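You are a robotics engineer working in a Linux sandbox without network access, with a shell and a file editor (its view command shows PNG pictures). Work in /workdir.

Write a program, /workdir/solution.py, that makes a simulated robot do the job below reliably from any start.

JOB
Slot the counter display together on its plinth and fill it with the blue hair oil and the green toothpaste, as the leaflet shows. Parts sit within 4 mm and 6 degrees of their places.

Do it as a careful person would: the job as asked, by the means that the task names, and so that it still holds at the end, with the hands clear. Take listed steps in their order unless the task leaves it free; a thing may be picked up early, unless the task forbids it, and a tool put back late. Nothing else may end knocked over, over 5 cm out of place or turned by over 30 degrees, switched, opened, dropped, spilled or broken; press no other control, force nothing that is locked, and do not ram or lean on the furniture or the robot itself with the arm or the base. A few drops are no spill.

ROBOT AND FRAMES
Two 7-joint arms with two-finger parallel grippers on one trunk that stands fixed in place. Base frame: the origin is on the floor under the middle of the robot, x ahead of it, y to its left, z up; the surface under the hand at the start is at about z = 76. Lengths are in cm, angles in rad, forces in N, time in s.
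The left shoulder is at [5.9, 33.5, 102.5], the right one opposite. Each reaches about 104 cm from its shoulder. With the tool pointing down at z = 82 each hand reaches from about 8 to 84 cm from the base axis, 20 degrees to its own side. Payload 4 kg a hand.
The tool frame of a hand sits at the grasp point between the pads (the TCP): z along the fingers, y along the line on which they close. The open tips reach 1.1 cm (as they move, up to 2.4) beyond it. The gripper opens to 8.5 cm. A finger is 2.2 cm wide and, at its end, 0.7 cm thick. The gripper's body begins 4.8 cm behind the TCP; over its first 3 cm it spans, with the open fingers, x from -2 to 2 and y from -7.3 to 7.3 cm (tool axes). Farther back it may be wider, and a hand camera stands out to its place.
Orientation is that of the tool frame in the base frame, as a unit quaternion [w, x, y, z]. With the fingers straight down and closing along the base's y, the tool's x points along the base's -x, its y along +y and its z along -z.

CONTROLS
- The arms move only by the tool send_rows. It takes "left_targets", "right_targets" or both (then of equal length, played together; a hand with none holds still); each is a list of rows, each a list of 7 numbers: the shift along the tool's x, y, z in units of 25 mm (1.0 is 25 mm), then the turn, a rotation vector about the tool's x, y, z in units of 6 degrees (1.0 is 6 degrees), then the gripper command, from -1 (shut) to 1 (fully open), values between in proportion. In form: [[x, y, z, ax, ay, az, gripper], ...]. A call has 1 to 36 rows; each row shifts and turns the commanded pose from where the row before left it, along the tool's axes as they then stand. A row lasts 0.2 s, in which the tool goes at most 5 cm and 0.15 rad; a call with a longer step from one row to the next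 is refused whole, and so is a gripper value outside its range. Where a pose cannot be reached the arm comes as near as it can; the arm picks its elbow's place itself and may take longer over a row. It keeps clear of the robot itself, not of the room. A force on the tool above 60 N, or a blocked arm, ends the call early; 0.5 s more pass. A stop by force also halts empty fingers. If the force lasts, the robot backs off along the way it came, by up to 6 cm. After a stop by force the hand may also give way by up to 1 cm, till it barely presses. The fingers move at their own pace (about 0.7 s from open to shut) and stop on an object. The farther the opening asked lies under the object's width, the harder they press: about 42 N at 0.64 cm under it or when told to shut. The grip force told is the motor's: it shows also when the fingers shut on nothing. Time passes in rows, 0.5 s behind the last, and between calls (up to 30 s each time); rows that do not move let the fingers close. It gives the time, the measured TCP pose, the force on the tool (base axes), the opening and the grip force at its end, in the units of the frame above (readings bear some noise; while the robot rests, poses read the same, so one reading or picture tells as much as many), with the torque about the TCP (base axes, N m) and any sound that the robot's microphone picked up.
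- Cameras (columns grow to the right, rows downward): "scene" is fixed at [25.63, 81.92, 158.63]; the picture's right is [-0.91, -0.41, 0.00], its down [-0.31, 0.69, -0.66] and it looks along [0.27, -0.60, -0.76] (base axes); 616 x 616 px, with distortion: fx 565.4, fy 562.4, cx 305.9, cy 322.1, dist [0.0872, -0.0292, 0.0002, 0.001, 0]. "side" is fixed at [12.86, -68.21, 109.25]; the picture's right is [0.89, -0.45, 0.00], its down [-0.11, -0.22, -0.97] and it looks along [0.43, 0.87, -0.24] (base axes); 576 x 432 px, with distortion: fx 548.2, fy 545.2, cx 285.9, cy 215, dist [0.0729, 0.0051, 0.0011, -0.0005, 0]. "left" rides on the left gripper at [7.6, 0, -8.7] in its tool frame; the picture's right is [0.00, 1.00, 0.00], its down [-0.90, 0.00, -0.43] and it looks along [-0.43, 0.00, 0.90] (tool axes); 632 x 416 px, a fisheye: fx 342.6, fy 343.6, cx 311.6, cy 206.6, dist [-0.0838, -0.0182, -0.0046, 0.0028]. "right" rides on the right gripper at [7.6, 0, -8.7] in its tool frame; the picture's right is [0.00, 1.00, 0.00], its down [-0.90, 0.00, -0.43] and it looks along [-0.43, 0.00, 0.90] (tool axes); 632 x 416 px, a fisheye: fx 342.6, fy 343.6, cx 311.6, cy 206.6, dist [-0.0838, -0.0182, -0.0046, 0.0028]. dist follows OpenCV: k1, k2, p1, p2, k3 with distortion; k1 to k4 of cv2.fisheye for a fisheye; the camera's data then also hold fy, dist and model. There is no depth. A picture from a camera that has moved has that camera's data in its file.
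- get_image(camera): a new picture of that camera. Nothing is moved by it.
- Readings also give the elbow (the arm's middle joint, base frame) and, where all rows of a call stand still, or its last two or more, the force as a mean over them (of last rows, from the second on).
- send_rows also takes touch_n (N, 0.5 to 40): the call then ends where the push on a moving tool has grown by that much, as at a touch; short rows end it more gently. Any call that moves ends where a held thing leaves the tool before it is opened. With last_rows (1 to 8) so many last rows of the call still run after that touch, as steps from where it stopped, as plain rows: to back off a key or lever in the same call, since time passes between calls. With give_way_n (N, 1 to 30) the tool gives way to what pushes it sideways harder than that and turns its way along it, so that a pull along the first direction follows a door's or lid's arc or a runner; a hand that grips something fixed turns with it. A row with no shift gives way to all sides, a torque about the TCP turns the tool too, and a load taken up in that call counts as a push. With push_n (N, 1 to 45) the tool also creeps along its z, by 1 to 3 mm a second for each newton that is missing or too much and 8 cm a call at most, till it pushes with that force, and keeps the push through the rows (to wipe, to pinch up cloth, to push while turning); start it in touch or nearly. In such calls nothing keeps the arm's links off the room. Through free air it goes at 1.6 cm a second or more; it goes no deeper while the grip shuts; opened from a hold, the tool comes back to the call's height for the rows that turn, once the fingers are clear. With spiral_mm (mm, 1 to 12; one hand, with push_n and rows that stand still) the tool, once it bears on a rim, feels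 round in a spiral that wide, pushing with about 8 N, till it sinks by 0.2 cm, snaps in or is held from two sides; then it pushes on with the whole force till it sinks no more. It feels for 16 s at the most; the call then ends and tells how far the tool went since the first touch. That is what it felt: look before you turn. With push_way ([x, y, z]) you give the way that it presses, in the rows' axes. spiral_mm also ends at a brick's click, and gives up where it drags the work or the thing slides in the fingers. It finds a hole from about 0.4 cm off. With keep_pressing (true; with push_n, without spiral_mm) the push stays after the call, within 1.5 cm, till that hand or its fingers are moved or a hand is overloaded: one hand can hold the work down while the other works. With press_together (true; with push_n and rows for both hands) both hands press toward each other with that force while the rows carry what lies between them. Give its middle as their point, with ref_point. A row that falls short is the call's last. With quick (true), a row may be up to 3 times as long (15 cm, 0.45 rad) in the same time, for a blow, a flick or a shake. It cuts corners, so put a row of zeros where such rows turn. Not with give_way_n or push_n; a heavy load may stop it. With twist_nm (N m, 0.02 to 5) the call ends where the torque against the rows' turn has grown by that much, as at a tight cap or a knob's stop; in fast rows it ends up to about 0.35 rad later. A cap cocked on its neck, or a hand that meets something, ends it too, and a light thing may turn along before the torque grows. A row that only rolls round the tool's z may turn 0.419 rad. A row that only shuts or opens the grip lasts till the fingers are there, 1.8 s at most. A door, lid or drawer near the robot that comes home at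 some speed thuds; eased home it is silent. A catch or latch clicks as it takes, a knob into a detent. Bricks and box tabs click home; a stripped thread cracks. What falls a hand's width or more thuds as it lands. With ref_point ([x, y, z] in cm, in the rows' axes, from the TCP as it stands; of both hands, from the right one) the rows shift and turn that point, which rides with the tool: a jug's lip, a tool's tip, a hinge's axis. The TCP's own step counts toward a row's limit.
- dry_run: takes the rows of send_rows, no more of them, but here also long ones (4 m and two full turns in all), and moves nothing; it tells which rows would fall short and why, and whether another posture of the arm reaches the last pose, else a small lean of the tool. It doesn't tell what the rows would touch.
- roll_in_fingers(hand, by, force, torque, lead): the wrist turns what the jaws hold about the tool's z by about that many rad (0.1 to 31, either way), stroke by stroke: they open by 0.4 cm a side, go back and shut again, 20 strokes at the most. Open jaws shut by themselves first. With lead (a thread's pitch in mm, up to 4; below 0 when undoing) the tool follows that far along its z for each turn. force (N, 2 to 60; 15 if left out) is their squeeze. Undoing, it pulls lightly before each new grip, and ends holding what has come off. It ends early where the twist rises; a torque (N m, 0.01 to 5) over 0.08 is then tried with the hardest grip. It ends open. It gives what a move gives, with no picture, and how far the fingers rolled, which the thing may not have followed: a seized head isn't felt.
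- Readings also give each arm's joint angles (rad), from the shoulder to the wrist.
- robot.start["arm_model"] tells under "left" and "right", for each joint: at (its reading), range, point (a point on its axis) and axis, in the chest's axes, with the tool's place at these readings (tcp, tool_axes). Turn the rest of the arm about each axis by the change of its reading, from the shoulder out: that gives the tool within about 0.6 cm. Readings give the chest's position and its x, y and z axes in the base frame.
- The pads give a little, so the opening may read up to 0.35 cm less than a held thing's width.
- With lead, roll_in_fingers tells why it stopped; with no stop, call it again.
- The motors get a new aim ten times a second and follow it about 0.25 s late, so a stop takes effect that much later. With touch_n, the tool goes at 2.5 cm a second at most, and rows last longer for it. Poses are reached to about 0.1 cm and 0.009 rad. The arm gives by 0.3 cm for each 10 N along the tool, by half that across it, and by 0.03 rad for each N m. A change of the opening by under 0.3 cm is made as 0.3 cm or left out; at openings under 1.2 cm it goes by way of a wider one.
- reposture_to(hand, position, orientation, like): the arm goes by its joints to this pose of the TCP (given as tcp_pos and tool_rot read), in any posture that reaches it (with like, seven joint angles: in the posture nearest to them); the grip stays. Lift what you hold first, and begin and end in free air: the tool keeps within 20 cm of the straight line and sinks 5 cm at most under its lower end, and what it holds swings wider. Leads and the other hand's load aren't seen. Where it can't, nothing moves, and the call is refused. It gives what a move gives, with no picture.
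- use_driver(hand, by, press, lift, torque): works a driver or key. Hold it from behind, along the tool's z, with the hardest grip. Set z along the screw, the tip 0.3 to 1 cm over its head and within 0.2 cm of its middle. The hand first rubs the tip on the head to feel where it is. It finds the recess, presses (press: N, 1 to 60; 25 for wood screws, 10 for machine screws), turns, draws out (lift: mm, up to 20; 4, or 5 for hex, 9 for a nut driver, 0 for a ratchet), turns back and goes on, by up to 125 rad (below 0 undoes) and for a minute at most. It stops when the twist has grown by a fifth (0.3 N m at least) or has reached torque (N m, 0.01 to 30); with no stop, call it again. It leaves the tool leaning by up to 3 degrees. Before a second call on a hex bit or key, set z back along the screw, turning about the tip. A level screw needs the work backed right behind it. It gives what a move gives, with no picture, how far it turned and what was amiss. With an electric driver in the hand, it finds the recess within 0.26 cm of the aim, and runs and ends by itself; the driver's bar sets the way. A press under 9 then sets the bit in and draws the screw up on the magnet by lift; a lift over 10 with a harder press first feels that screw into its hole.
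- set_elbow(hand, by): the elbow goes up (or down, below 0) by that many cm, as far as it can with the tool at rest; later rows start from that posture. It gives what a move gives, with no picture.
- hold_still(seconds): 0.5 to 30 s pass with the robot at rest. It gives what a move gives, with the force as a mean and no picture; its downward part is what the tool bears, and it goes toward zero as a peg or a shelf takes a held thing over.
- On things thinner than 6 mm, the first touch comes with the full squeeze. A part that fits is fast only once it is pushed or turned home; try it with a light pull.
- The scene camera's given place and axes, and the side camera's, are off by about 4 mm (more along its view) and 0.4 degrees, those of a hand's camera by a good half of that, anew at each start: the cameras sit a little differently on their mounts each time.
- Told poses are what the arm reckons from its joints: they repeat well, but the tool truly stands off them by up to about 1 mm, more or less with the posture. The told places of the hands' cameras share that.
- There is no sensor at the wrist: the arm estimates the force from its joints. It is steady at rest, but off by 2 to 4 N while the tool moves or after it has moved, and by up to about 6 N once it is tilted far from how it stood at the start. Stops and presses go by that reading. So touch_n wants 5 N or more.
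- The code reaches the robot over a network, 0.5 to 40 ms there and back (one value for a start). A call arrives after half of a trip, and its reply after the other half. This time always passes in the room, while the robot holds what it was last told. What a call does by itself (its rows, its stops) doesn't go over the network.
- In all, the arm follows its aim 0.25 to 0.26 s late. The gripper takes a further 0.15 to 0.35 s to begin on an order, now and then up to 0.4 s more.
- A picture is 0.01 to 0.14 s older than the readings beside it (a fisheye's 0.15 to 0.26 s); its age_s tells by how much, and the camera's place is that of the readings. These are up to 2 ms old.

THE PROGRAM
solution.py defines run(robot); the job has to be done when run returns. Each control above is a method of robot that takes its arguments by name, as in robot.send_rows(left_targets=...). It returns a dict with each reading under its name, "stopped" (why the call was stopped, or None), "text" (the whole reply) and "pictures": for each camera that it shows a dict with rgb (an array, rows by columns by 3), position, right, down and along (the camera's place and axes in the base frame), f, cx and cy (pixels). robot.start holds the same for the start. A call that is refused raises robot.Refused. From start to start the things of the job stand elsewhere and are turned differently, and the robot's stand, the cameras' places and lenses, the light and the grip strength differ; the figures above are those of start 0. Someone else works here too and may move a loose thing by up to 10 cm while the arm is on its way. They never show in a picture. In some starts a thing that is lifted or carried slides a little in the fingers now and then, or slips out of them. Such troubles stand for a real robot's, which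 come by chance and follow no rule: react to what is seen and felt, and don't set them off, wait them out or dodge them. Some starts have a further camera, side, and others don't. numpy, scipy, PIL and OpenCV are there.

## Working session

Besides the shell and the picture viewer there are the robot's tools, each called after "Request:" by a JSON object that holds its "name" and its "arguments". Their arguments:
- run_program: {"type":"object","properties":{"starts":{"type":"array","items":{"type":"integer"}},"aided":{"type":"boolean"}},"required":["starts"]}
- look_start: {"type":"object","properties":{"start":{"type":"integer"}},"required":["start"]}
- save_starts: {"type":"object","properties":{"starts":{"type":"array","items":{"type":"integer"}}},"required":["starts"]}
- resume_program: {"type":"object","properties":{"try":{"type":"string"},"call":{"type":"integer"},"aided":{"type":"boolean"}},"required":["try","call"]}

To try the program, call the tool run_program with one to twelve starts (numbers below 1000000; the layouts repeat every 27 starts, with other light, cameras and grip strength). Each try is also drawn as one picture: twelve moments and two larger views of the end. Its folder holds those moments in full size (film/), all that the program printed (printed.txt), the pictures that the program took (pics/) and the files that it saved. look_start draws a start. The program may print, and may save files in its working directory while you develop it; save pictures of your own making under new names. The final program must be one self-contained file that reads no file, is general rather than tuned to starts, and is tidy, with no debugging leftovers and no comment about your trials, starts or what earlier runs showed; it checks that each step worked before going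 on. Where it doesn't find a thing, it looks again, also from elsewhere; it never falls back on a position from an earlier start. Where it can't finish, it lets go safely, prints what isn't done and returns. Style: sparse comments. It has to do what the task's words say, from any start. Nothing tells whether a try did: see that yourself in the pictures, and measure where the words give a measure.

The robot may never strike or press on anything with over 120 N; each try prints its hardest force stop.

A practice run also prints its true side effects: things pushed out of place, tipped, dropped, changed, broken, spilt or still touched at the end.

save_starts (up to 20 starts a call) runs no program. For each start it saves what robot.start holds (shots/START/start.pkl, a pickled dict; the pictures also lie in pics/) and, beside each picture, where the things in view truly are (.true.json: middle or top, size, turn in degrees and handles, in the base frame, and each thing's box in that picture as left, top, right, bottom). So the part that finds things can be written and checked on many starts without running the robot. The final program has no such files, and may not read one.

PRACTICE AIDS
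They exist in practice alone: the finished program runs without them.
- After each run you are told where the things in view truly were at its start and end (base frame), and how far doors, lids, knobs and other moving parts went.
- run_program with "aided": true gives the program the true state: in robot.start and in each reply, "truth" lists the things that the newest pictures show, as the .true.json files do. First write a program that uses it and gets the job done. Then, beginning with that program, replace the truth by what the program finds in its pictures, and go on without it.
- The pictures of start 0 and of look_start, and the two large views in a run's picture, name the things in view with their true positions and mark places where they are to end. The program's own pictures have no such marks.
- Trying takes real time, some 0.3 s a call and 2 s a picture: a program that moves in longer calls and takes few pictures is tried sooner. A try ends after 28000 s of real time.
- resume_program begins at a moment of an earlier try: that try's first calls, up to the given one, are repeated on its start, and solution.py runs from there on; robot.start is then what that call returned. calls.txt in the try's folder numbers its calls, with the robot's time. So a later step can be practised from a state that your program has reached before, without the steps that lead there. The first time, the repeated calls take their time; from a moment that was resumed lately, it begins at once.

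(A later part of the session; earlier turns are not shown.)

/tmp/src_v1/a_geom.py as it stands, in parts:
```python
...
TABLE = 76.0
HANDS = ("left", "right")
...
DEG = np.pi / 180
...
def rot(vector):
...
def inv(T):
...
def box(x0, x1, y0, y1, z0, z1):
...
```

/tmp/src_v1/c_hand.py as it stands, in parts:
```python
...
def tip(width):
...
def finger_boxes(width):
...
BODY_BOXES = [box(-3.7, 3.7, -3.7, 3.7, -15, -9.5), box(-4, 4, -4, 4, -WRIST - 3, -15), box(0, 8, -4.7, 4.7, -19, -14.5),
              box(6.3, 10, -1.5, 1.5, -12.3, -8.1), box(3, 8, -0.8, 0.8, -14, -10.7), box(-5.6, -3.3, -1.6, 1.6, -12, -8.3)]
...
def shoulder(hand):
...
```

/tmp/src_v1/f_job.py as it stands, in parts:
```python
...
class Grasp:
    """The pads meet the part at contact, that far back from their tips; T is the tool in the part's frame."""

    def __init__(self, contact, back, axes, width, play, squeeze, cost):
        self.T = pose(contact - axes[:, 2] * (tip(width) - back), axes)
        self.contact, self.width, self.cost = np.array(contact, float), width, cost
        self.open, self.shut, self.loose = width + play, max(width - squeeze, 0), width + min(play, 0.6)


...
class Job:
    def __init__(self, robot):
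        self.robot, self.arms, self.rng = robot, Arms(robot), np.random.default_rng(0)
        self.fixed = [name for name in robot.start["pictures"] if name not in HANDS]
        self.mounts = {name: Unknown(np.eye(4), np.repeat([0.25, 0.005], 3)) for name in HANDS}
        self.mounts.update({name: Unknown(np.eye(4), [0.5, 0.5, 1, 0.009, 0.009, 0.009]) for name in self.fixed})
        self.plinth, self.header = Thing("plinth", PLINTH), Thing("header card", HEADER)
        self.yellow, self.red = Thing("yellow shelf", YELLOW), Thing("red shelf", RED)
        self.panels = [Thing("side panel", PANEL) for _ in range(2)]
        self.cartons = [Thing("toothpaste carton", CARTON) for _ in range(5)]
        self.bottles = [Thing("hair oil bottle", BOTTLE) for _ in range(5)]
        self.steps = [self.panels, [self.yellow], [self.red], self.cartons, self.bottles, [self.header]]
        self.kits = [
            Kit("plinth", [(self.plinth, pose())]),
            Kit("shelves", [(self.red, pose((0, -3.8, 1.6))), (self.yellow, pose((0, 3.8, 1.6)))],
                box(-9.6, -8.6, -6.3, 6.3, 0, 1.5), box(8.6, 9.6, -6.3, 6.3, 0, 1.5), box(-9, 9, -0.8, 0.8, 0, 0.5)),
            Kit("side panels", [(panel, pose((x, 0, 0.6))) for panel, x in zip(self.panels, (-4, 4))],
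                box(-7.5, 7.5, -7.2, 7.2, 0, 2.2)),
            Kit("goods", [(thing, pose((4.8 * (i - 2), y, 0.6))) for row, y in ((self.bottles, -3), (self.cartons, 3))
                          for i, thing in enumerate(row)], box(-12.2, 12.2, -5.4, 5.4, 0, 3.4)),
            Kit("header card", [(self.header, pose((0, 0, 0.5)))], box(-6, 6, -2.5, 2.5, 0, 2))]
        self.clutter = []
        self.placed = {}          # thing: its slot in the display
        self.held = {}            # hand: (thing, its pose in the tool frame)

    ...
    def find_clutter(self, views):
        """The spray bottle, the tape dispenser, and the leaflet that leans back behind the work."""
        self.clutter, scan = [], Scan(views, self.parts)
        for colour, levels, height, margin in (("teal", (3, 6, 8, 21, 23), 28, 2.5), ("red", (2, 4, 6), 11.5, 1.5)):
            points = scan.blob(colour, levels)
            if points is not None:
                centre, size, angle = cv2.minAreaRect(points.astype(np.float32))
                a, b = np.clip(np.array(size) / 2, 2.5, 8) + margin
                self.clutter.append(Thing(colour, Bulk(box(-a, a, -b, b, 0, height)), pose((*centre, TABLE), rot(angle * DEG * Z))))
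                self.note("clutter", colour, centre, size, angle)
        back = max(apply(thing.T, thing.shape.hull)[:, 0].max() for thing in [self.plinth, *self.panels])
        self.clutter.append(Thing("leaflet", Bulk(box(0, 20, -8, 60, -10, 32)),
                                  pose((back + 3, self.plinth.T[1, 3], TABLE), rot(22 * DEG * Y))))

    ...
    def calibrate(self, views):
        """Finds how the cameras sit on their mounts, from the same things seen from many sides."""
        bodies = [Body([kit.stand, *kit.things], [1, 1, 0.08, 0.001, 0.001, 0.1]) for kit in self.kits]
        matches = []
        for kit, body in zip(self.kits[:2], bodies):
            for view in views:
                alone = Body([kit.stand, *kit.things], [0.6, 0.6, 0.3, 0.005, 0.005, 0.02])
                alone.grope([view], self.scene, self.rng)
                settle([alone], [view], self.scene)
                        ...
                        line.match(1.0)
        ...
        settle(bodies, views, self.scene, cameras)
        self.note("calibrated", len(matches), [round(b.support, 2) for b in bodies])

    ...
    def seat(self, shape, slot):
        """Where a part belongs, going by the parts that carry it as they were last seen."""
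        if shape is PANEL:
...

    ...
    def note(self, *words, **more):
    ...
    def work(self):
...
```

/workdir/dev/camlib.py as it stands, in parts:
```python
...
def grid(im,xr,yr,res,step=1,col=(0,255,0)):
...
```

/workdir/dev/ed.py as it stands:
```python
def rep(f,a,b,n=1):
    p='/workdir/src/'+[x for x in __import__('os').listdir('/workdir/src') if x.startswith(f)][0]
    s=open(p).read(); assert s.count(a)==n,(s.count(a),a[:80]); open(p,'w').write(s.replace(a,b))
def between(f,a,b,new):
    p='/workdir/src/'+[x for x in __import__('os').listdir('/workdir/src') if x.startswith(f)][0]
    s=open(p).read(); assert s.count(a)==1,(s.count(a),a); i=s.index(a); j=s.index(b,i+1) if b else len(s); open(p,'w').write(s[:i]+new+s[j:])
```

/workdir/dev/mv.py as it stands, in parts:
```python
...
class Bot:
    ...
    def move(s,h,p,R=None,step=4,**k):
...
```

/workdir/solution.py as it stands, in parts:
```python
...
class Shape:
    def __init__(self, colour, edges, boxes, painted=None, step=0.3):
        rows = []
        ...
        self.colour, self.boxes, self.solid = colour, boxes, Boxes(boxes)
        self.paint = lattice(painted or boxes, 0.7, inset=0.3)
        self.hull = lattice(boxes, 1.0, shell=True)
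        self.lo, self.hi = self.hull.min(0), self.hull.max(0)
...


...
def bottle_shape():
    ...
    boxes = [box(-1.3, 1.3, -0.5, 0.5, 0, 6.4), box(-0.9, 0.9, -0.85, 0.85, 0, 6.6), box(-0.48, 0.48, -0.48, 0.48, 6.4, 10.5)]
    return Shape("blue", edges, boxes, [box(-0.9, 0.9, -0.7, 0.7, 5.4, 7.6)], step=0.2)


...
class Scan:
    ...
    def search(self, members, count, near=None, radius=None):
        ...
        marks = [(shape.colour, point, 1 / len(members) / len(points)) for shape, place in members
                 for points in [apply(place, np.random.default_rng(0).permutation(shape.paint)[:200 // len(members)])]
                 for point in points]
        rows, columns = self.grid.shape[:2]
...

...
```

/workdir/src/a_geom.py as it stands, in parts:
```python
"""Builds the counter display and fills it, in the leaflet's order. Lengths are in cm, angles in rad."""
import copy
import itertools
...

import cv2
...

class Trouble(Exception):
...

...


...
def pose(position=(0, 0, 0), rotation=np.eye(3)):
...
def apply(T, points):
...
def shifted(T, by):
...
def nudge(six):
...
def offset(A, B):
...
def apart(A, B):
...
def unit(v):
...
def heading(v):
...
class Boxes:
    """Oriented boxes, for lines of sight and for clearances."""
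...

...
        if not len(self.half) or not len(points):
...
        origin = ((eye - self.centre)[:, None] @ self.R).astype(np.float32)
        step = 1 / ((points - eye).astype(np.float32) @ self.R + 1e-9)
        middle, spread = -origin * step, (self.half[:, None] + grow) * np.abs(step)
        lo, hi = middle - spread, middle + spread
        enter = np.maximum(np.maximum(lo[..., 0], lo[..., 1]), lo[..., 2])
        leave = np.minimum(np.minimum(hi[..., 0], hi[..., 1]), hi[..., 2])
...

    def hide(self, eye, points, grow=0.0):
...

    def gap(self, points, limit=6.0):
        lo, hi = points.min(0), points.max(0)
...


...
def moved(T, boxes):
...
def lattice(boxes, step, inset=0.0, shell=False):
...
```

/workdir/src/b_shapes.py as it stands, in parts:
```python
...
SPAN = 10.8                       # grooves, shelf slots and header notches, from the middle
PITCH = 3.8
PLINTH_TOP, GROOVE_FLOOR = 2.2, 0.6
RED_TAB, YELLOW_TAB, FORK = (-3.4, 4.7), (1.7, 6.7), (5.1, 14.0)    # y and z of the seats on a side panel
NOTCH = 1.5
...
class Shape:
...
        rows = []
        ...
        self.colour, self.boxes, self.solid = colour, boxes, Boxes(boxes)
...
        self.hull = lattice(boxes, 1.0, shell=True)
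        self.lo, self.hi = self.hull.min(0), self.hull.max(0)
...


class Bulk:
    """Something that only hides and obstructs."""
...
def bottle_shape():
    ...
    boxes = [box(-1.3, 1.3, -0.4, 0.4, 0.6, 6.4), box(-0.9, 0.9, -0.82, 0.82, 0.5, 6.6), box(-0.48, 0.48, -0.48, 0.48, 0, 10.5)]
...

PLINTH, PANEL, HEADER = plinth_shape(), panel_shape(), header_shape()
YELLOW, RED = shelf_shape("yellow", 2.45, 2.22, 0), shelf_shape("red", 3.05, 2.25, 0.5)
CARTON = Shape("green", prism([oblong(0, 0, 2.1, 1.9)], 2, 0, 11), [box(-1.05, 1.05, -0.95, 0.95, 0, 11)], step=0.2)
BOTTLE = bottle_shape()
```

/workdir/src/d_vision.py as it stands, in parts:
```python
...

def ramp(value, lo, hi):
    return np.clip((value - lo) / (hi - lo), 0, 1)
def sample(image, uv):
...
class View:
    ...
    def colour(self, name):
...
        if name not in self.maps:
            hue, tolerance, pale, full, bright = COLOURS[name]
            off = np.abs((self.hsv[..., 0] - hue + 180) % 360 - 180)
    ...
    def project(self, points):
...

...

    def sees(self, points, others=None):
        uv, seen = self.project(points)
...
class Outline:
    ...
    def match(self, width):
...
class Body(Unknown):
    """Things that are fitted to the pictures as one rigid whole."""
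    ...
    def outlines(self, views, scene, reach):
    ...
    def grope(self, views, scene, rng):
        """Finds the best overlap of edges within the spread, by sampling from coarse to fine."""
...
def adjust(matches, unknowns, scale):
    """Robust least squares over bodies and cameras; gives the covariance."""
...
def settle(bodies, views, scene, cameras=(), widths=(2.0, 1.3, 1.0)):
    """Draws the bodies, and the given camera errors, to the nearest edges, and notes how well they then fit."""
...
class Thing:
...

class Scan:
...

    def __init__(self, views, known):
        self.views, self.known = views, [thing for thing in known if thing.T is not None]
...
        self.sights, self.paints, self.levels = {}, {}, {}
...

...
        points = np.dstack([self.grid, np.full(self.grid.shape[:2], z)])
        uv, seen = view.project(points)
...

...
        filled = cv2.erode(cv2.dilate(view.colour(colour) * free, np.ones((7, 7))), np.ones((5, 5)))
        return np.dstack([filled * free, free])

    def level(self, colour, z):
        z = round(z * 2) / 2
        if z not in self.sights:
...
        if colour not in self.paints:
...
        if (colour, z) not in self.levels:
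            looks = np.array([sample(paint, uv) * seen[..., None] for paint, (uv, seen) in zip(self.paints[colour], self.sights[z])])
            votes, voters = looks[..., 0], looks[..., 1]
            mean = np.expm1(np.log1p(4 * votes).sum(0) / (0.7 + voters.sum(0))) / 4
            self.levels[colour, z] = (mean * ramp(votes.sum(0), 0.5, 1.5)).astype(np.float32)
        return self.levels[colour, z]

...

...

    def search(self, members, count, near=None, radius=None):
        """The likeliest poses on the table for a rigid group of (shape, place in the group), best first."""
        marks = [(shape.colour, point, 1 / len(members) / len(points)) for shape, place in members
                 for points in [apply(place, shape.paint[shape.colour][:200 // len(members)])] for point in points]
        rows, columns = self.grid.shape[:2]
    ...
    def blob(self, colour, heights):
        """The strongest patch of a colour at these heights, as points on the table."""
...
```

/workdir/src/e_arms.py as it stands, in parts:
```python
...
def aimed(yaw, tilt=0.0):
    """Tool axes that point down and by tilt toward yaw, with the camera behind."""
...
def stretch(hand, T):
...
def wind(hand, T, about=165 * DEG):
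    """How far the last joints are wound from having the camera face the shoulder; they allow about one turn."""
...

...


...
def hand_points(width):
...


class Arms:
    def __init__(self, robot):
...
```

```bash
cd /workdir && cat > /tmp/e.py <<'E'
exec(open('/workdir/dev/ed.py').read())
rep('a','import itertools\n','import copy\nimport itertools\nfrom collections import namedtuple\nfrom functools import cached_property, lru_cache\n')
rep('a','''class Trouble(Exception):
    pass
''','''class Trouble(Exception):
    """A step went wrong; the thing, if given, may not be where it was last seen."""

    def __init__(self, words, thing=None):
        super().__init__(words)
        self.thing = thing
''')
between('a','    def hide(self, eye','    def gap(','''    def hit(self, eye, points, grow=0.0):
        """The share of the way from the eye to each point at which the first box is met, or 1."""
        if not len(self.half) or not len(points):
            return np.ones(len(points), np.float32)
        origin = ((eye - self.centre)[:, None] @ self.R).astype(np.float32)
        step = 1 / ((points - eye).astype(np.float32) @ self.R + 1e-9)
        middle, spread = -origin * step, (self.half[:, None] + grow) * np.abs(step)
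        lo, hi = middle - spread, middle + spread
        enter = np.maximum(np.maximum(lo[..., 0], lo[..., 1]), lo[..., 2])
        leave = np.minimum(np.minimum(hi[..., 0], hi[..., 1]), hi[..., 2])
        return np.where((enter < leave) & (enter < 1) & (enter > 0), enter, 1).min(0)

    def hide(self, eye, points, grow=0.0):
        return self.hit(eye, points, grow) < 1

''')
rep('a','def ramp','def ramp',0)
rep('b','''    def __init__(self, colour, edges, boxes, painted=None, step=0.3):''','''    def __init__(self, colour, edges, boxes, patches=None, step=0.3):''')
rep('b','''        self.paint = lattice(painted or boxes, 0.7, inset=0.3)
''','''        self.paint = {name: np.random.default_rng(0).permutation(lattice(patch, 0.7, inset=0.3))
                      for name, patch in (patches or {colour: boxes}).items()}
''')
rep('b','''    return Shape("blue", edges, boxes, [box(-0.9, 0.9, -0.7, 0.7, 5.4, 7.6)], step=0.2)''',
'''    patches = {"blue": [box(-0.9, 0.9, -0.7, 0.7, 5.4, 7.8)], "black": [box(-0.5, 0.5, -0.5, 0.5, 8.6, 10.5)]}
    return Shape("blue", edges, boxes, patches, step=0.2)''')
rep('d','''        if name not in self.maps:
            hue,''','''        if name == "black":
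            return ramp(self.hsv[..., 2], 0.5, 0.25) * ramp(self.hsv[..., 1] * self.hsv[..., 2], 0.15, 0.07)
        if name not in self.maps:
            hue,''')
rep('d','''    def sees(self, points, others=None):''','''    def cast(self, things):
        """For each pixel, the distance to the robot or the first of the things, and that thing's number or -1."""
        pixels = np.stack(np.meshgrid(*(np.arange(1, n, 3.0) for n in self.size)), -1)
        lens = np.array([[self.focal[0], 0, self.centre[0]], [0, self.focal[1], self.centre[1]], [0, 0, 1]])
        model = cv2.fisheye if self.data.get("model") == "fisheye" else cv2
        flat = model.undistortPoints(pixels.reshape(-1, 1, 2), lens, np.array(self.data.get("dist", np.zeros(4)), float))[:, 0]
        far = apply(self.T, 300 * unit(np.c_[flat, np.ones(len(flat))]))
        depths = 300 * np.array([self.robot.hit(self.T[:3, 3], far, 0.2)] + [Boxes(t.boxes()).hit(self.T[:3, 3], far) for t in things])
        return [cv2.resize(layer.reshape(pixels.shape[:2]).astype(np.float32), self.size.tolist(), interpolation=cv2.INTER_NEAREST)
                for layer in (depths.min(0), depths.argmin(0) - 1)]

    def sees(self, points, others=None):''')
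between('d','class Scan:','    def search(','''class Scan:
    """Where above the table the colours lie, as several views agree on it. Known things are left out."""
    CELL, CORNER = 0.5, np.array([12, -60, TABLE])

    def __init__(self, views, known):
        self.views, self.known = views, [thing for thing in known if thing.T is not None]
        self.casts = [view.cast(self.known) for view in views]
        self.sights, self.paints, self.levels = {}, {}, {}
        self.grid = self.CORNER[:2] + self.CELL * np.dstack(np.mgrid[:176, :300])

    def sight(self, view, depth, z):
        points = np.dstack([self.grid, np.full(self.grid.shape[:2], z)])
        uv, seen = view.project(points)
        return uv.astype(np.float32), seen & (np.linalg.norm(points - view.T[:3, 3], axis=-1) < view.at(depth, uv) + 0.3)

    def paint(self, view, owner, colour):
        taken = np.isin(owner, [k for k, thing in enumerate(self.known) if thing.shape.colour == colour])
        free = cv2.erode(np.float32(~taken), np.ones((9, 9)))
        filled = cv2.erode(cv2.dilate(view.colour(colour) * free, np.ones((7, 7))), np.ones((5, 5)))
        return np.dstack([filled * free, free])

    def level(self, colour, z):
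        z = round(z * 2) / 2
        if z not in self.sights:
            self.sights[z] = [self.sight(view, depth, z) for view, (depth, _) in zip(self.views, self.casts)]
        if colour not in self.paints:
            self.paints[colour] = [self.paint(view, owner, colour) for view, (_, owner) in zip(self.views, self.casts)]
        if (colour, z) not in self.levels:
            looks = np.array([sample(paint, uv) * seen[..., None] for paint, (uv, seen) in zip(self.paints[colour], self.sights[z])])
            votes, voters = looks[..., 0], looks[..., 1]
            mean = np.expm1(np.log1p(4 * votes).sum(0) / (0.7 + voters.sum(0))) / 4
            self.levels[colour, z] = (mean * ramp(votes.sum(0), 0.5, 1.5)).astype(np.float32)
        return self.levels[colour, z]

    def volume(self, colour):
        return np.dstack([self.level(colour, TABLE + self.CELL * k) for k in range(46)])

    def spot(self, colour, near):
        """The middle of the strongest patch of a colour, by preference close to a point."""
        volume = ndimage.gaussian_filter(self.volume(colour) ** 2, 1.5)
        volume *= (0.3 + ramp(np.linalg.norm(self.grid - near[:2], axis=-1), 45, 15))[..., None]
        return self.CORNER + self.CELL * np.array(np.unravel_index(volume.argmax(), volume.shape)) if volume.max() > 0.01 else None

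    def tumble(self, shape, spot, rng):
        """Poses, turned any way, in which a shape covers its colours round a spot; best first."""
        volumes = {colour: self.volume(colour) for colour in shape.paint}

        def score(turns, middles, count):
            total = 0
            for colour, points in shape.paint.items():
                cells = (turns @ (points[:count] - shape.middle).T + (middles - self.CORNER)[..., None]) / self.CELL
                total += ndimage.map_coordinates(volumes[colour], cells.swapaxes(0, 1), order=1).mean(1)
            lowest = (turns[:, 2] @ (lattice(shape.boxes, 30) - shape.middle).T).min(1) + middles[:, 2]
            return total / len(volumes) - 0.3 * np.maximum(TABLE - lowest, 0)

        volume = volumes[shape.colour]
        cells = np.argwhere(volume > 0.02)
        odds = volume[tuple(cells.T)] ** 3.0 * np.exp(-np.sum((self.CORNER + self.CELL * cells - spot) ** 2, axis=1) / 20)
        anchors = self.CORNER + self.CELL * rng.choice(cells, 40000, p=odds / odds.sum())
        turns = Rotation.from_quat(rng.standard_normal((40000, 4))).as_matrix()
        square = Rotation.create_group("O").as_matrix()[rng.integers(24, size=20000)]
        turns[::2] = Rotation.from_rotvec(rng.uniform(0, 2 * np.pi, (20000, 1)) * Z).as_matrix() @ square
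        middles = anchors - (turns @ (rng.choice(shape.paint[shape.colour], 40000) - shape.middle)[..., None])[..., 0]
        scores = score(turns, middles, 40)
        for keep, step in ((300, 1.0), (150, 0.5), (100, 0.25), (100, 0.1)):
            best = np.argsort(-scores)[:keep]
            turns, middles = turns[best], middles[best]
            scores = score(turns, middles, 150)
            for _ in range(60):
                noise = rng.standard_normal((keep, 6)) * step * (rng.random((keep, 6)) < 0.5)
                tries = turns @ Rotation.from_rotvec(0.25 * noise[:, 3:]).as_matrix(), middles + (turns @ noise[:, :3, None])[..., 0]
                new = score(*tries, 150)
                better = new > scores
                turns[better], middles[better], scores[better] = tries[0][better], tries[1][better], new[better]
        found = []
        for k in np.argsort(-scores):
            T = pose(middles[k] - turns[k] @ shape.middle, turns[k])
            marks = apply(T, shape.hull[::7])
            if all(np.linalg.norm(marks[:, None] - apply(other, shape.hull), axis=-1).min(1).max() > 1.2 for _, other in found):
                found.append((scores[k], T))
        return found

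''')
rep('d','''apply(place, np.random.default_rng(0).permutation(shape.paint)[:200 // len(members)])]
                 for point''','''apply(place, shape.paint[shape.colour][:200 // len(members)])] for point''')
between('e','BODY_POINTS = ','class Arms','''BODY_POINTS = lattice(BODY_BOXES, 1.8, shell=True)


@lru_cache(maxsize=None)
def hand_points(width):
    boxes = finger_boxes(width)
    return np.vstack([lattice([boxes[0], boxes[5]], 0.45, shell=True), lattice(boxes, 1.0, shell=True), BODY_POINTS])


''')
E
python3 /tmp/e.py && git -C /workdir status >/dev/null 2>&1 || echo nogit; mv src/f_job.py /tmp/f_job_old.py
cat > src/f_table.py <<'E'


# ---------------------------------------------------------------- what is where

SUNK = PLINTH_TOP - GROOVE_FLOOR
# how far a part goes down from its first touch to its seat
DEPTH = {PANEL: SUNK, YELLOW: 1.3, RED: 1.3, HEADER: 16.5 - FORK[1] + NOTCH,
         CARTON: YELLOW_TAB[1] + 0.5 - SUNK, BOTTLE: RED_TAB[1] + 0.5 - SUNK}
HALF_TURN = pose(rotation=rot(np.pi * Z))


def flips(shape):
    return [np.eye(4)] + [HALF_TURN] * (shape is not PANEL)


def turned(shape, T, vector):
    return T @ pose(shape.middle, rot(vector)) @ pose(-shape.middle)


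class Kit:
    """Things that stand together, with their stand."""

    def __init__(self, name, members, *stand):
        self.name, self.stand, self.members = name, Thing(name, Bulk(*stand)), dict(members)

    def put(self, T):
        self.stand.T = T
        for thing, place in self.members.items():
            thing.T = None if T is None else T @ place

    @property
    def things(self):
        return [self.stand, *self.members]


class Table:
    def __init__(self):
        self.rng = np.random.default_rng(0)
        self.plinth, self.header = Thing("plinth", PLINTH), Thing("header card", HEADER)
        self.yellow, self.red = Thing("yellow shelf", YELLOW), Thing("red shelf", RED)
        self.panels = [Thing("side panel", PANEL) for _ in range(2)]
        self.cartons = [Thing("toothpaste carton", CARTON) for _ in range(5)]
        self.bottles = [Thing("hair oil bottle", BOTTLE) for _ in range(5)]
        self.steps = [self.panels, [self.yellow], [self.red], self.cartons, self.bottles, [self.header]]
        self.parts = [thing for step in self.steps for thing in step]
        self.kits = [
            Kit("plinth", [(self.plinth, pose())]),
            Kit("shelves", [(self.red, pose((0, -3.8, 1.6))), (self.yellow, pose((0, 3.8, 1.6)))],
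                box(-9.6, -8.6, -6.3, 6.3, 0, 1.5), box(8.6, 9.6, -6.3, 6.3, 0, 1.5), box(-9, 9, -0.8, 0.8, 0, 0.5)),
            Kit("side panels", [(panel, pose((x, 0, 0.6))) for panel, x in zip(self.panels, (-4, 4))],
                box(-7.5, 7.5, -7.2, 7.2, 0, 2.2)),
            Kit("goods", [(thing, pose((4.8 * (i - 2), y, 0.6))) for row, y in ((self.bottles, -3), (self.cartons, 3))
                          for i, thing in enumerate(row)], box(-12.2, 12.2, -5.4, 5.4, 0, 3.4)),
            Kit("header card", [(self.header, pose((0, 0, 0.5)))], box(-6, 6, -2.5, 2.5, 0, 2))]
        self.homes = {thing: (kit, place) for kit in self.kits for thing, place in kit.members.items()}
        self.scene = [self.plinth, *self.parts, *(kit.stand for kit in self.kits)]
        self.clutter = []
        self.placed = {}          # thing: its slot in the display

    @property
    def display(self):
        return [self.plinth, *self.placed]

    def next_step(self):
        return next(filter(None, ([thing for thing in step if thing not in self.placed] for step in self.steps)), [])

    def obstacles(self, *without, also=()):
        boxes = [b for thing in self.scene + self.clutter if thing not in without for b in thing.boxes()]
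        return Boxes([*boxes, *also, box(10, 120, -90, 110, TABLE - 20, TABLE)])

    def bearers(self, shape):
        return {PANEL: [], CARTON: [self.yellow], BOTTLE: [self.red]}.get(shape, self.panels)

    def seat(self, shape, slot):
        """Where a part belongs, going by the parts that carry it as they were last seen."""
        if shape is PANEL:
            return self.plinth.T @ pose((slot * SPAN, 0, GROOVE_FLOOR))
        if shape in (CARTON, BOTTLE):
            shelf, = self.bearers(shape)
            along = shelf.T[:3, 0] * np.sign(shelf.T[:3, 0] @ self.plinth.T[:3, 0])
            x, y, z = apply(shelf.T, 0.5 * Z) + slot * PITCH * along
            return pose((x, y, z - DEPTH[shape]), rot(heading(along) * Z))
        y, z = {YELLOW: YELLOW_TAB, RED: RED_TAB, HEADER: (FORK[0], FORK[1] - NOTCH)}[shape]
        a, b = (apply(panel.T, (0, y, z + DEPTH[shape])) for panel in sorted(self.panels, key=self.placed.get))
        return pose((a + b) / 2 - DEPTH[shape] * Z, rot(heading(b - a) * Z))

    def free_slots(self, shape):
        """The side panels are set from the right, the goods from the left."""
        taken = [slot for thing, slot in self.placed.items() if thing.shape is shape]
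        slots = set({PANEL: (-1, 1), CARTON: range(-2, 3), BOTTLE: range(-2, 3)}.get(shape, [0])) - set(taken)
        if any(bearer not in self.placed for bearer in self.bearers(shape)):
            return []
        return sorted(slots, key=lambda slot: np.linalg.norm(self.seat(shape, slot)[:3, 3] - shoulder("right")), reverse=shape is not PANEL)

    def sits(self, thing, slot, slack=1.0):
        shape = thing.shape
        limits = np.array({PANEL: (0.35, 2 * DEG), CARTON: (0.45, 5 * DEG), BOTTLE: (0.45, 5 * DEG)}.get(shape, (0.4, 3 * DEG)))
        middle = pose(shape.middle)
        return any((apart(self.seat(shape, slot) @ flip @ middle, thing.T @ middle) < slack * limits).all() for flip in flips(shape))

    def enter(self, thing):
        """Notes whether a part is in the display, in its stand or loose."""
        kit, place = self.homes[thing]
        self.placed.pop(thing, None)
        kit.members.pop(thing, None)
        if thing.T is not None:
            self.placed.update((thing, slot) for slot in self.free_slots(thing.shape) if self.sits(thing, slot))
            if np.linalg.norm(thing.middle - apply(kit.stand.T @ place, thing.shape.middle)) < 0.4:
                kit.members[thing] = inv(kit.stand.T) @ thing.T

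    def fit(self, things, views, spread, frame=None, cameras=()):
        body = Body(things, spread, frame)
        body.grope(views, self.scene, self.rng)
        settle([body], views, self.scene, cameras)
        return body

    def confirm(self, things, views, spread, frame=None, cameras=()):
        """Corrects the things' poses by the views; false if these show that they are not there."""
        body = self.fit(things, views, spread, frame, cameras)
        note("confirm", things[0].name, len(things), offset(body.expected, body.T), body.support, body.shown)
        if body.support < 0.5:
            body.put(body.expected)
        return body.support >= 0.5 or body.shown < 12

    def find_kit(self, kit, views, near=None):
        before, best = kit.stand.T, None
        kit.put(None)
        for score, T in Scan(views, [self.plinth, *self.parts]).search([(t.shape, place) for t, place in kit.members.items()], 4, near, 15):
            if best and (score < 0.8 * best[2] or best[0] > 0.7):
                break
            fits = []
            for view in views:
                kit.put(T)
                fits.append(self.fit(kit.things, [view], [0.6, 0.6, 0.2, 0.005, 0.005, 0.05]))
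            fits = sorted((body for body in fits if body.shown > 30), key=lambda body: -body.support)
            if len(fits) > 1 and (not best or fits[1].support + score > best[0] + best[2]):
                mean = np.mean([offset(T, body.T) for body in fits[:2]], 0)
                best = fits[1].support, T @ nudge(mean * [1, 1, 0, 0, 0, 1]), score
        note("kit", kit.name, best and (best[0], best[2]))
        found = bool(best) and best[0] > 0.55
        kit.put(best[1] if found else before)
        return found

    def find_display(self, views):
        before = self.plinth.T
        kit = Kit("display", [(thing, inv(before) @ thing.T) for thing in self.display])
        kit.put(before)
        found = self.find_kit(kit, views, before[:3, 3])
        if not self.placed and self.plinth.T[:3, 1] @ before[:3, 1] < 0:
            self.plinth.T = self.plinth.T @ HALF_TURN
        return found and self.confirm(self.display, views, [0.3, 0.3, 0.06, 0.002, 0.002, 0.02])

    def find_clutter(self, views):
        """The spray bottle, the tape dispenser, and the leaflet that leans back behind the work."""
        self.clutter, scan = [], Scan(views, [self.plinth, *self.parts])
        for colour, levels, height, margin in (("teal", (3, 6, 8, 21, 23), 28, 2.5), ("red", (2, 4, 6), 11.5, 1.5)):
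            points = scan.blob(colour, levels)
            if points is not None:
                centre, size, angle = cv2.minAreaRect(points.astype(np.float32))
                a, b = np.clip(np.array(size) / 2, 2.5, 8) + margin
                self.clutter.append(Thing(colour, Bulk(box(-a, a, -b, b, 0, height)), pose((*centre, TABLE), rot(angle * DEG * Z))))
                note("clutter", colour, centre, size, angle)
        back = max(apply(thing.T, thing.shape.hull)[:, 0].max() for thing in [self.plinth, *self.panels])
        self.clutter.append(Thing("leaflet", Bulk(box(0, 20, -8, 60, -10, 32)),
                                  pose((back + 3, self.plinth.T[1, 3], TABLE), rot(22 * DEG * Y))))

    def calibrate(self, views, mounts):
        """Finds how the cameras sit on their mounts, from the same things seen from many sides."""
        bodies = [Body(kit.things, [1, 1, 0.08, 0.001, 0.001, 0.1]) for kit in self.kits]
        matches = []
        for kit, body in zip(self.kits[:2], bodies):
            for view in views:
                alone = self.fit(kit.things, [view], [0.6, 0.6, 0.3, 0.005, 0.005, 0.02])
                if alone.shown > 60 and alone.support > 0.6:
                    for thing, line in alone.outlines([view], self.scene, 4):
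                        line.match(1.0)
                        matches.append((body, thing, line))
                alone.put(alone.expected)
        cameras = [*mounts, *(view.sag for view in views if view.name in HANDS)]
        for scale in (10, 4, 2):
            adjust(matches, bodies + cameras, scale)
        for kit, body in zip(self.kits[2:], bodies[2:]):
            body.put(self.fit(kit.things, views, [0.5, 0.5, 0.05, 0.001, 0.001, 0.03]).T)
        settle(bodies, views, self.scene, cameras)
        note("calibrated", len(matches), [b.support for b in bodies])

    def find_loose(self, thing, scan, spot):
        """Fits a part that may lie any way round at a spot; gives how well the pictures bear that out."""
        shape, fits = thing.shape, []
        spread = [0.5, 0.5, 0.5, *np.minimum(1.0 / np.hypot(*(np.roll(shape.hi - shape.lo, k) for k in (1, 2))), 0.2)]
        turns = {CARTON: np.outer(range(0, 180, 30), DEG * Z), BOTTLE: np.outer(range(0, 180, 45), DEG * Z),
                 HEADER: [0 * X, np.pi * X]}.get(shape, [0 * X])
        found = scan.tumble(shape, spot, self.rng)
        for score, T in found[:3]:
            for turn in turns if score > 0.8 * found[0][0] else []:
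                thing.T = turned(shape, T, turn)
                body = self.fit([thing], scan.views, spread, thing.T @ pose(shape.middle))
                fits.append(((body.support + body.backing.mean()) / 2 * ramp(body.shown, 20, 60), thing.T))
        support, thing.T = max(fits, key=lambda fit: fit[0], default=(0, None))
        if support and shape in (YELLOW, RED, CARTON) and thing.T[2, 2] < 0:
            thing.T = turned(shape, thing.T, np.pi * X)
        note("loose", spot, [s for s, _ in found[:3]], [s for s, _ in fits], thing=thing, views=scan.views)
        return support
E
cat > src/g_plan.py <<'E'


# ---------------------------------------------------------------- grasps

# Two faces that the pads can take, depth back from their tips; at the given tilts the part can be set in its place.
Pinch = namedtuple("Pinch", "contact axis width depth play tilts cost", defaults=((), 0))
Move = namedtuple("Move", "cost hand grasp T slot flip", defaults=(None, None))


def pinches(shape):
    if shape is CARTON:
        return [Pinch((0, 0, z), axis, width, 1.5, 1.4, tilts, cost)
                for z, tilts in ((9.6, range(0, 60, 8)), (8.4, (40, 48, 56)), (5.5, ()), (3.4, ()), (1.4, ()))
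                for axis, width, cost in ((Y, 1.9, 0), (X, 2.1, 0.7))]
    if shape is BOTTLE:
        return ([Pinch((0, 0, 9.6), axis, 1.5, 1.05, 1.6, range(0, 60, 8)) for axis in (X, Y)]
                + [Pinch((0, 0, z), axis, width, 1.2, 1.4) for z in (1.7, 3.4, 5.2) for axis, width in ((X, 2.68), (Y, 1.88))])
    if shape is PANEL:
        return ([Pinch((0, 0.8, 5.3), X, 0.6, 1.7, 2.0, (24, 32)), Pinch((0, 5.1, 13.5), X, 0.6, 1.8, 2.0, (0, 8, 16), 5)]
                + [Pinch((0, y, z), X, 0.6, 1.2, 2.0) for y, z in ((-4, 2.5), (0, 1.8), (4.2, 2), (4.4, 6), (5.1, 10))]
                + [Pinch((0, 5.1, z), Y, 1.8, 1.2, 1.6) for z in (8.4, 10.5, 12.6)]
                + [Pinch((0, y, height / 2), Z, height, 1.2, 1.6) for y, height in ((-0.7, 6.7), (-3.4, 6.0))])
    if shape is HEADER:
        return ([Pinch((x, 0, 5.8), Y, 0.4, 1.8, 2.2, range(0, 30, 8), abs(x) / 3) for x in (0, -3, 3, -5, 5)]
                + [Pinch((x, 0, z), Y, 0.4, 1.2, 2.2) for x, z in ((-10.7, 4), (10.7, 4), (-5, 1.7), (5, 1.7))]
                + [Pinch((x, 0, 3.75), Z, 7.5, 1.0, 1.0) for x in (0, -3, 3, -6, 6, -8.8, 8.8)])
    out = [Pinch((x, 0, 0.25), Y, 4.4, 1.0, 1.4, range(0, 30, 8) if shape is YELLOW and abs(x) < 4 else (), abs(x) / 2)
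           for x in PITCH * np.arange(-2.5, 3, 0.5)]
    out += [Pinch((x, y, 0.25), Z, 0.5, 1.0, 2.0) for x in PITCH * np.arange(-2.5, 3) for y in (-1.2, 1.2)]
    return out + [Pinch((x, y, 0.25), Y, 1.1, 1.0, 1.2, (0, 8, 16) if abs(x) < 4 else (), abs(x) / 2)
                  for x in PITCH * np.arange(-2, 3) for y in (-1.66, 1.66) if shape is RED]


class Grasp:
    """T is the tool in the part's frame."""

    def __init__(self, shape, pinch, side, tilt):
        y, z = side * pinch.axis, X if pinch.axis[2] else -Z
        axes = np.c_[np.cross(y, z), y, z] @ rot(-tilt * DEG * Y)
        self.shape, self.contact, self.width, self.depth = shape, np.array(pinch.contact), pinch.width, pinch.depth
        if shape in (YELLOW, RED, BOTTLE) and abs(tilt) <= 60:
            self.depth = min(self.depth, (self.depth - 1.1 * abs(np.sin(tilt * DEG))) / np.cos(tilt * DEG))
        self.T = pose(self.contact - axes[:, 2] * (tip(self.width) - self.depth), axes)
        self.open, self.loose = self.width + pinch.play, self.width + 0.6
        self.shut = max(self.width - (0.25 if shape is CARTON else 0.7), 0)
        self.seats = tilt in pinch.tilts and (shape is not PANEL or side < 0)
        self.cost = pinch.cost + (tilt / 25) ** 2 * (3 if shape in (YELLOW, RED) else 1)

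    def at(self, T):
        grasp = copy.copy(self)
        grasp.T = T
        return grasp

    @cached_property
    def possible(self):
        surface = apply(inv(self.T), np.vstack([self.shape.points[::2], self.shape.hull]))
        return self.depth > 0 and all(Boxes(finger_boxes(width) + BODY_BOXES).gap(surface, 1) > 0.03 for width in (self.loose, self.open))

    def leaves_room(self, other):
        if not -0.65 < self.T[:3, 2] @ other.T[:3, 2] < 0.45 or np.linalg.norm(self.contact - other.contact) < 3 or not other.possible:
            return False
        hand = Boxes(moved(inv(other.T) @ self.T, finger_boxes(self.width) + finger_boxes(self.open) + BODY_BOXES))
        return hand.gap(BODY_POINTS, 3) > 2.5 and all(hand.gap(hand_points(other.open) - back * Z, 1) > 0.9 for back in (0, 3))


GRASPS = {shape: [Grasp(shape, pinch, side, tilt) for pinch in pinches(shape) for side in (1, -1)
                  for tilt in {*pinch.tilts, *range(-165, 181, 15)}] for shape in DEPTH}


def other_hand(hand):
    return HANDS[hand == "left"]


def upward(T):
    """The steepest way up between the pads."""
    return unit(Z - T[2, 1] * T[:3, 1])


def reaching(cost, grasp, T, lift, *where):
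    for hand in HANDS:
        far = [stretch(hand, shifted(T, up * Z)) for up in (0, lift)]
        if max(far) < 72.6 and min(far) > 30:
            strain = 2 * ramp(max(far), 67, 72.5) ** 2 + ramp(abs(wind(hand, T) - 165 * DEG), 150 * DEG, 180 * DEG)
            yield Move(cost + strain, hand, grasp, T, *where)


def picks(table, thing, grasps):
    """Ways to take a part where it lies, easiest first. The fingertips stop short of what it lies on."""
    obstacles, out = table.obstacles(thing), []
    for grasp in grasps:
        T, less = thing.T @ grasp.T, 0
        if T[2, 2] > -0.55 or not grasp.possible:
            continue
        tips = np.array([(x, y * (grasp.width / 2 + 0.3), tip(grasp.width)) for x in (-1.1, 1.1) for y in (-1, 1)])
        for _ in range(2):
            less += max(0.03 - obstacles.gap(apply(T, tips - less * Z), 1), 0) / -T[2, 2]
        if less > grasp.depth:
            continue
        T, points = T @ pose(-less * Z), hand_points(grasp.open)
        gaps = [obstacles.gap(apply(T, points) + up * upward(T), 1) for up in (0, 0.8, 2.5, 4)]
        body_gap = obstacles.gap(apply(T, BODY_POINTS), 3)
        if min(gaps) > 0.03 and body_gap > 0.8:
            cost = ramp(min(gaps[1:]), 0.8, 0) + 0.7 * ramp(body_gap, 2.5, 0.8) + 0.3 * less + (1 + T[2, 2])
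            out += reaching(cost + np.linalg.norm((apply(thing.T, grasp.contact) - thing.middle)[:2]) / 15, grasp.at(inv(thing.T) @ T), T, 11)
    return sorted(out, key=lambda move: move.cost)


def puts(table, thing, slot, grasps, slack=0.0):
    """Ways to set a part into a slot, easiest first."""
    obstacles, out = table.obstacles(thing), []
    for grasp, flip in itertools.product([grasp for grasp in grasps if grasp.seats and grasp.possible], flips(thing.shape)):
        T = table.seat(thing.shape, slot) @ flip @ grasp.T
        gap, body_gap = (obstacles.gap(apply(T, points), 3) + slack for points in (hand_points(grasp.loose), BODY_POINTS))
        if gap > 0.02 and body_gap > 0.8:
            out += reaching(grasp.cost + 1.5 * ramp(gap, 0.8, 0) + 0.7 * ramp(body_gap, 2.5, 0.8), grasp, T, DEPTH[thing.shape] + 4, slot, flip)
    return sorted(out, key=lambda move: move.cost)


def takers(hand, grasp, goals):
    """Grasps for the other hand beside this one: first those that can set the part, then those that can pass it back."""
    ready = dict.fromkeys(goal.grasp for goal in goals if goal.hand != hand)
    yield from ((0, taker) for taker in ready if grasp.leaves_room(taker))
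    wanted = list(dict.fromkeys(goal.grasp for goal in goals))[:6]
    for taker in sorted(GRASPS[grasp.shape], key=lambda g: abs(g.T[:3, 2] @ grasp.T[:3, 2]) + np.linalg.norm(g.contact - g.shape.middle) / 10):
        if any(taker.leaves_room(goal) for goal in wanted) and grasp.leaves_room(taker):
            yield 1, taker


def meetings(hand, giver, taker):
    """Poses of a part in the air at which both hands have it, each leaning in from its own side."""
    left, right = (grasp.T[:3, 2] for grasp in ((giver, taker) if hand == "left" else (taker, giver)))
    down, across = unit(left + right), unit(right - left)
    frame = pose((giver.contact + taker.contact) / 2, np.c_[np.cross(across, down), across, down])
    for z, tilt, yaw, x in itertools.product((94, 100, 107, 114), (15, 40, -10), (0, -25, 25), (42, 50)):
        yield pose((x, 0, z), aimed(yaw * DEG, tilt * DEG)) @ inv(frame)


def way_out(table, thing):
    """The shift that frees a part from what it stands in or lies under, so that it can go straight up."""
    hull = apply(thing.T, thing.shape.hull)
    ways = sorted((way for way in (*thing.T[:3, :3].T, *-thing.T[:3, :3].T) if way[2] > -0.1), key=lambda way: -way[2])
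    obstacles = table.obstacles(thing)
    least = min(obstacles.gap(hull), 0) - 0.2
    if least < -0.7:
        return 3 * ways[0]
    for length, way in itertools.product((0, 2, 4, 6, 9, 12), ways):
        steps = [s * way for s in np.arange(0, length, 0.5)] + [length * way + s * Z for s in np.arange(0, 9, 0.25)]
        if all(obstacles.gap(hull + step, 1) > least for step in steps):
            return (length + 0.5) * way + 0.2 * Z if length else 0 * Z
    return 0 * Z
E
```

```text
nogit
```

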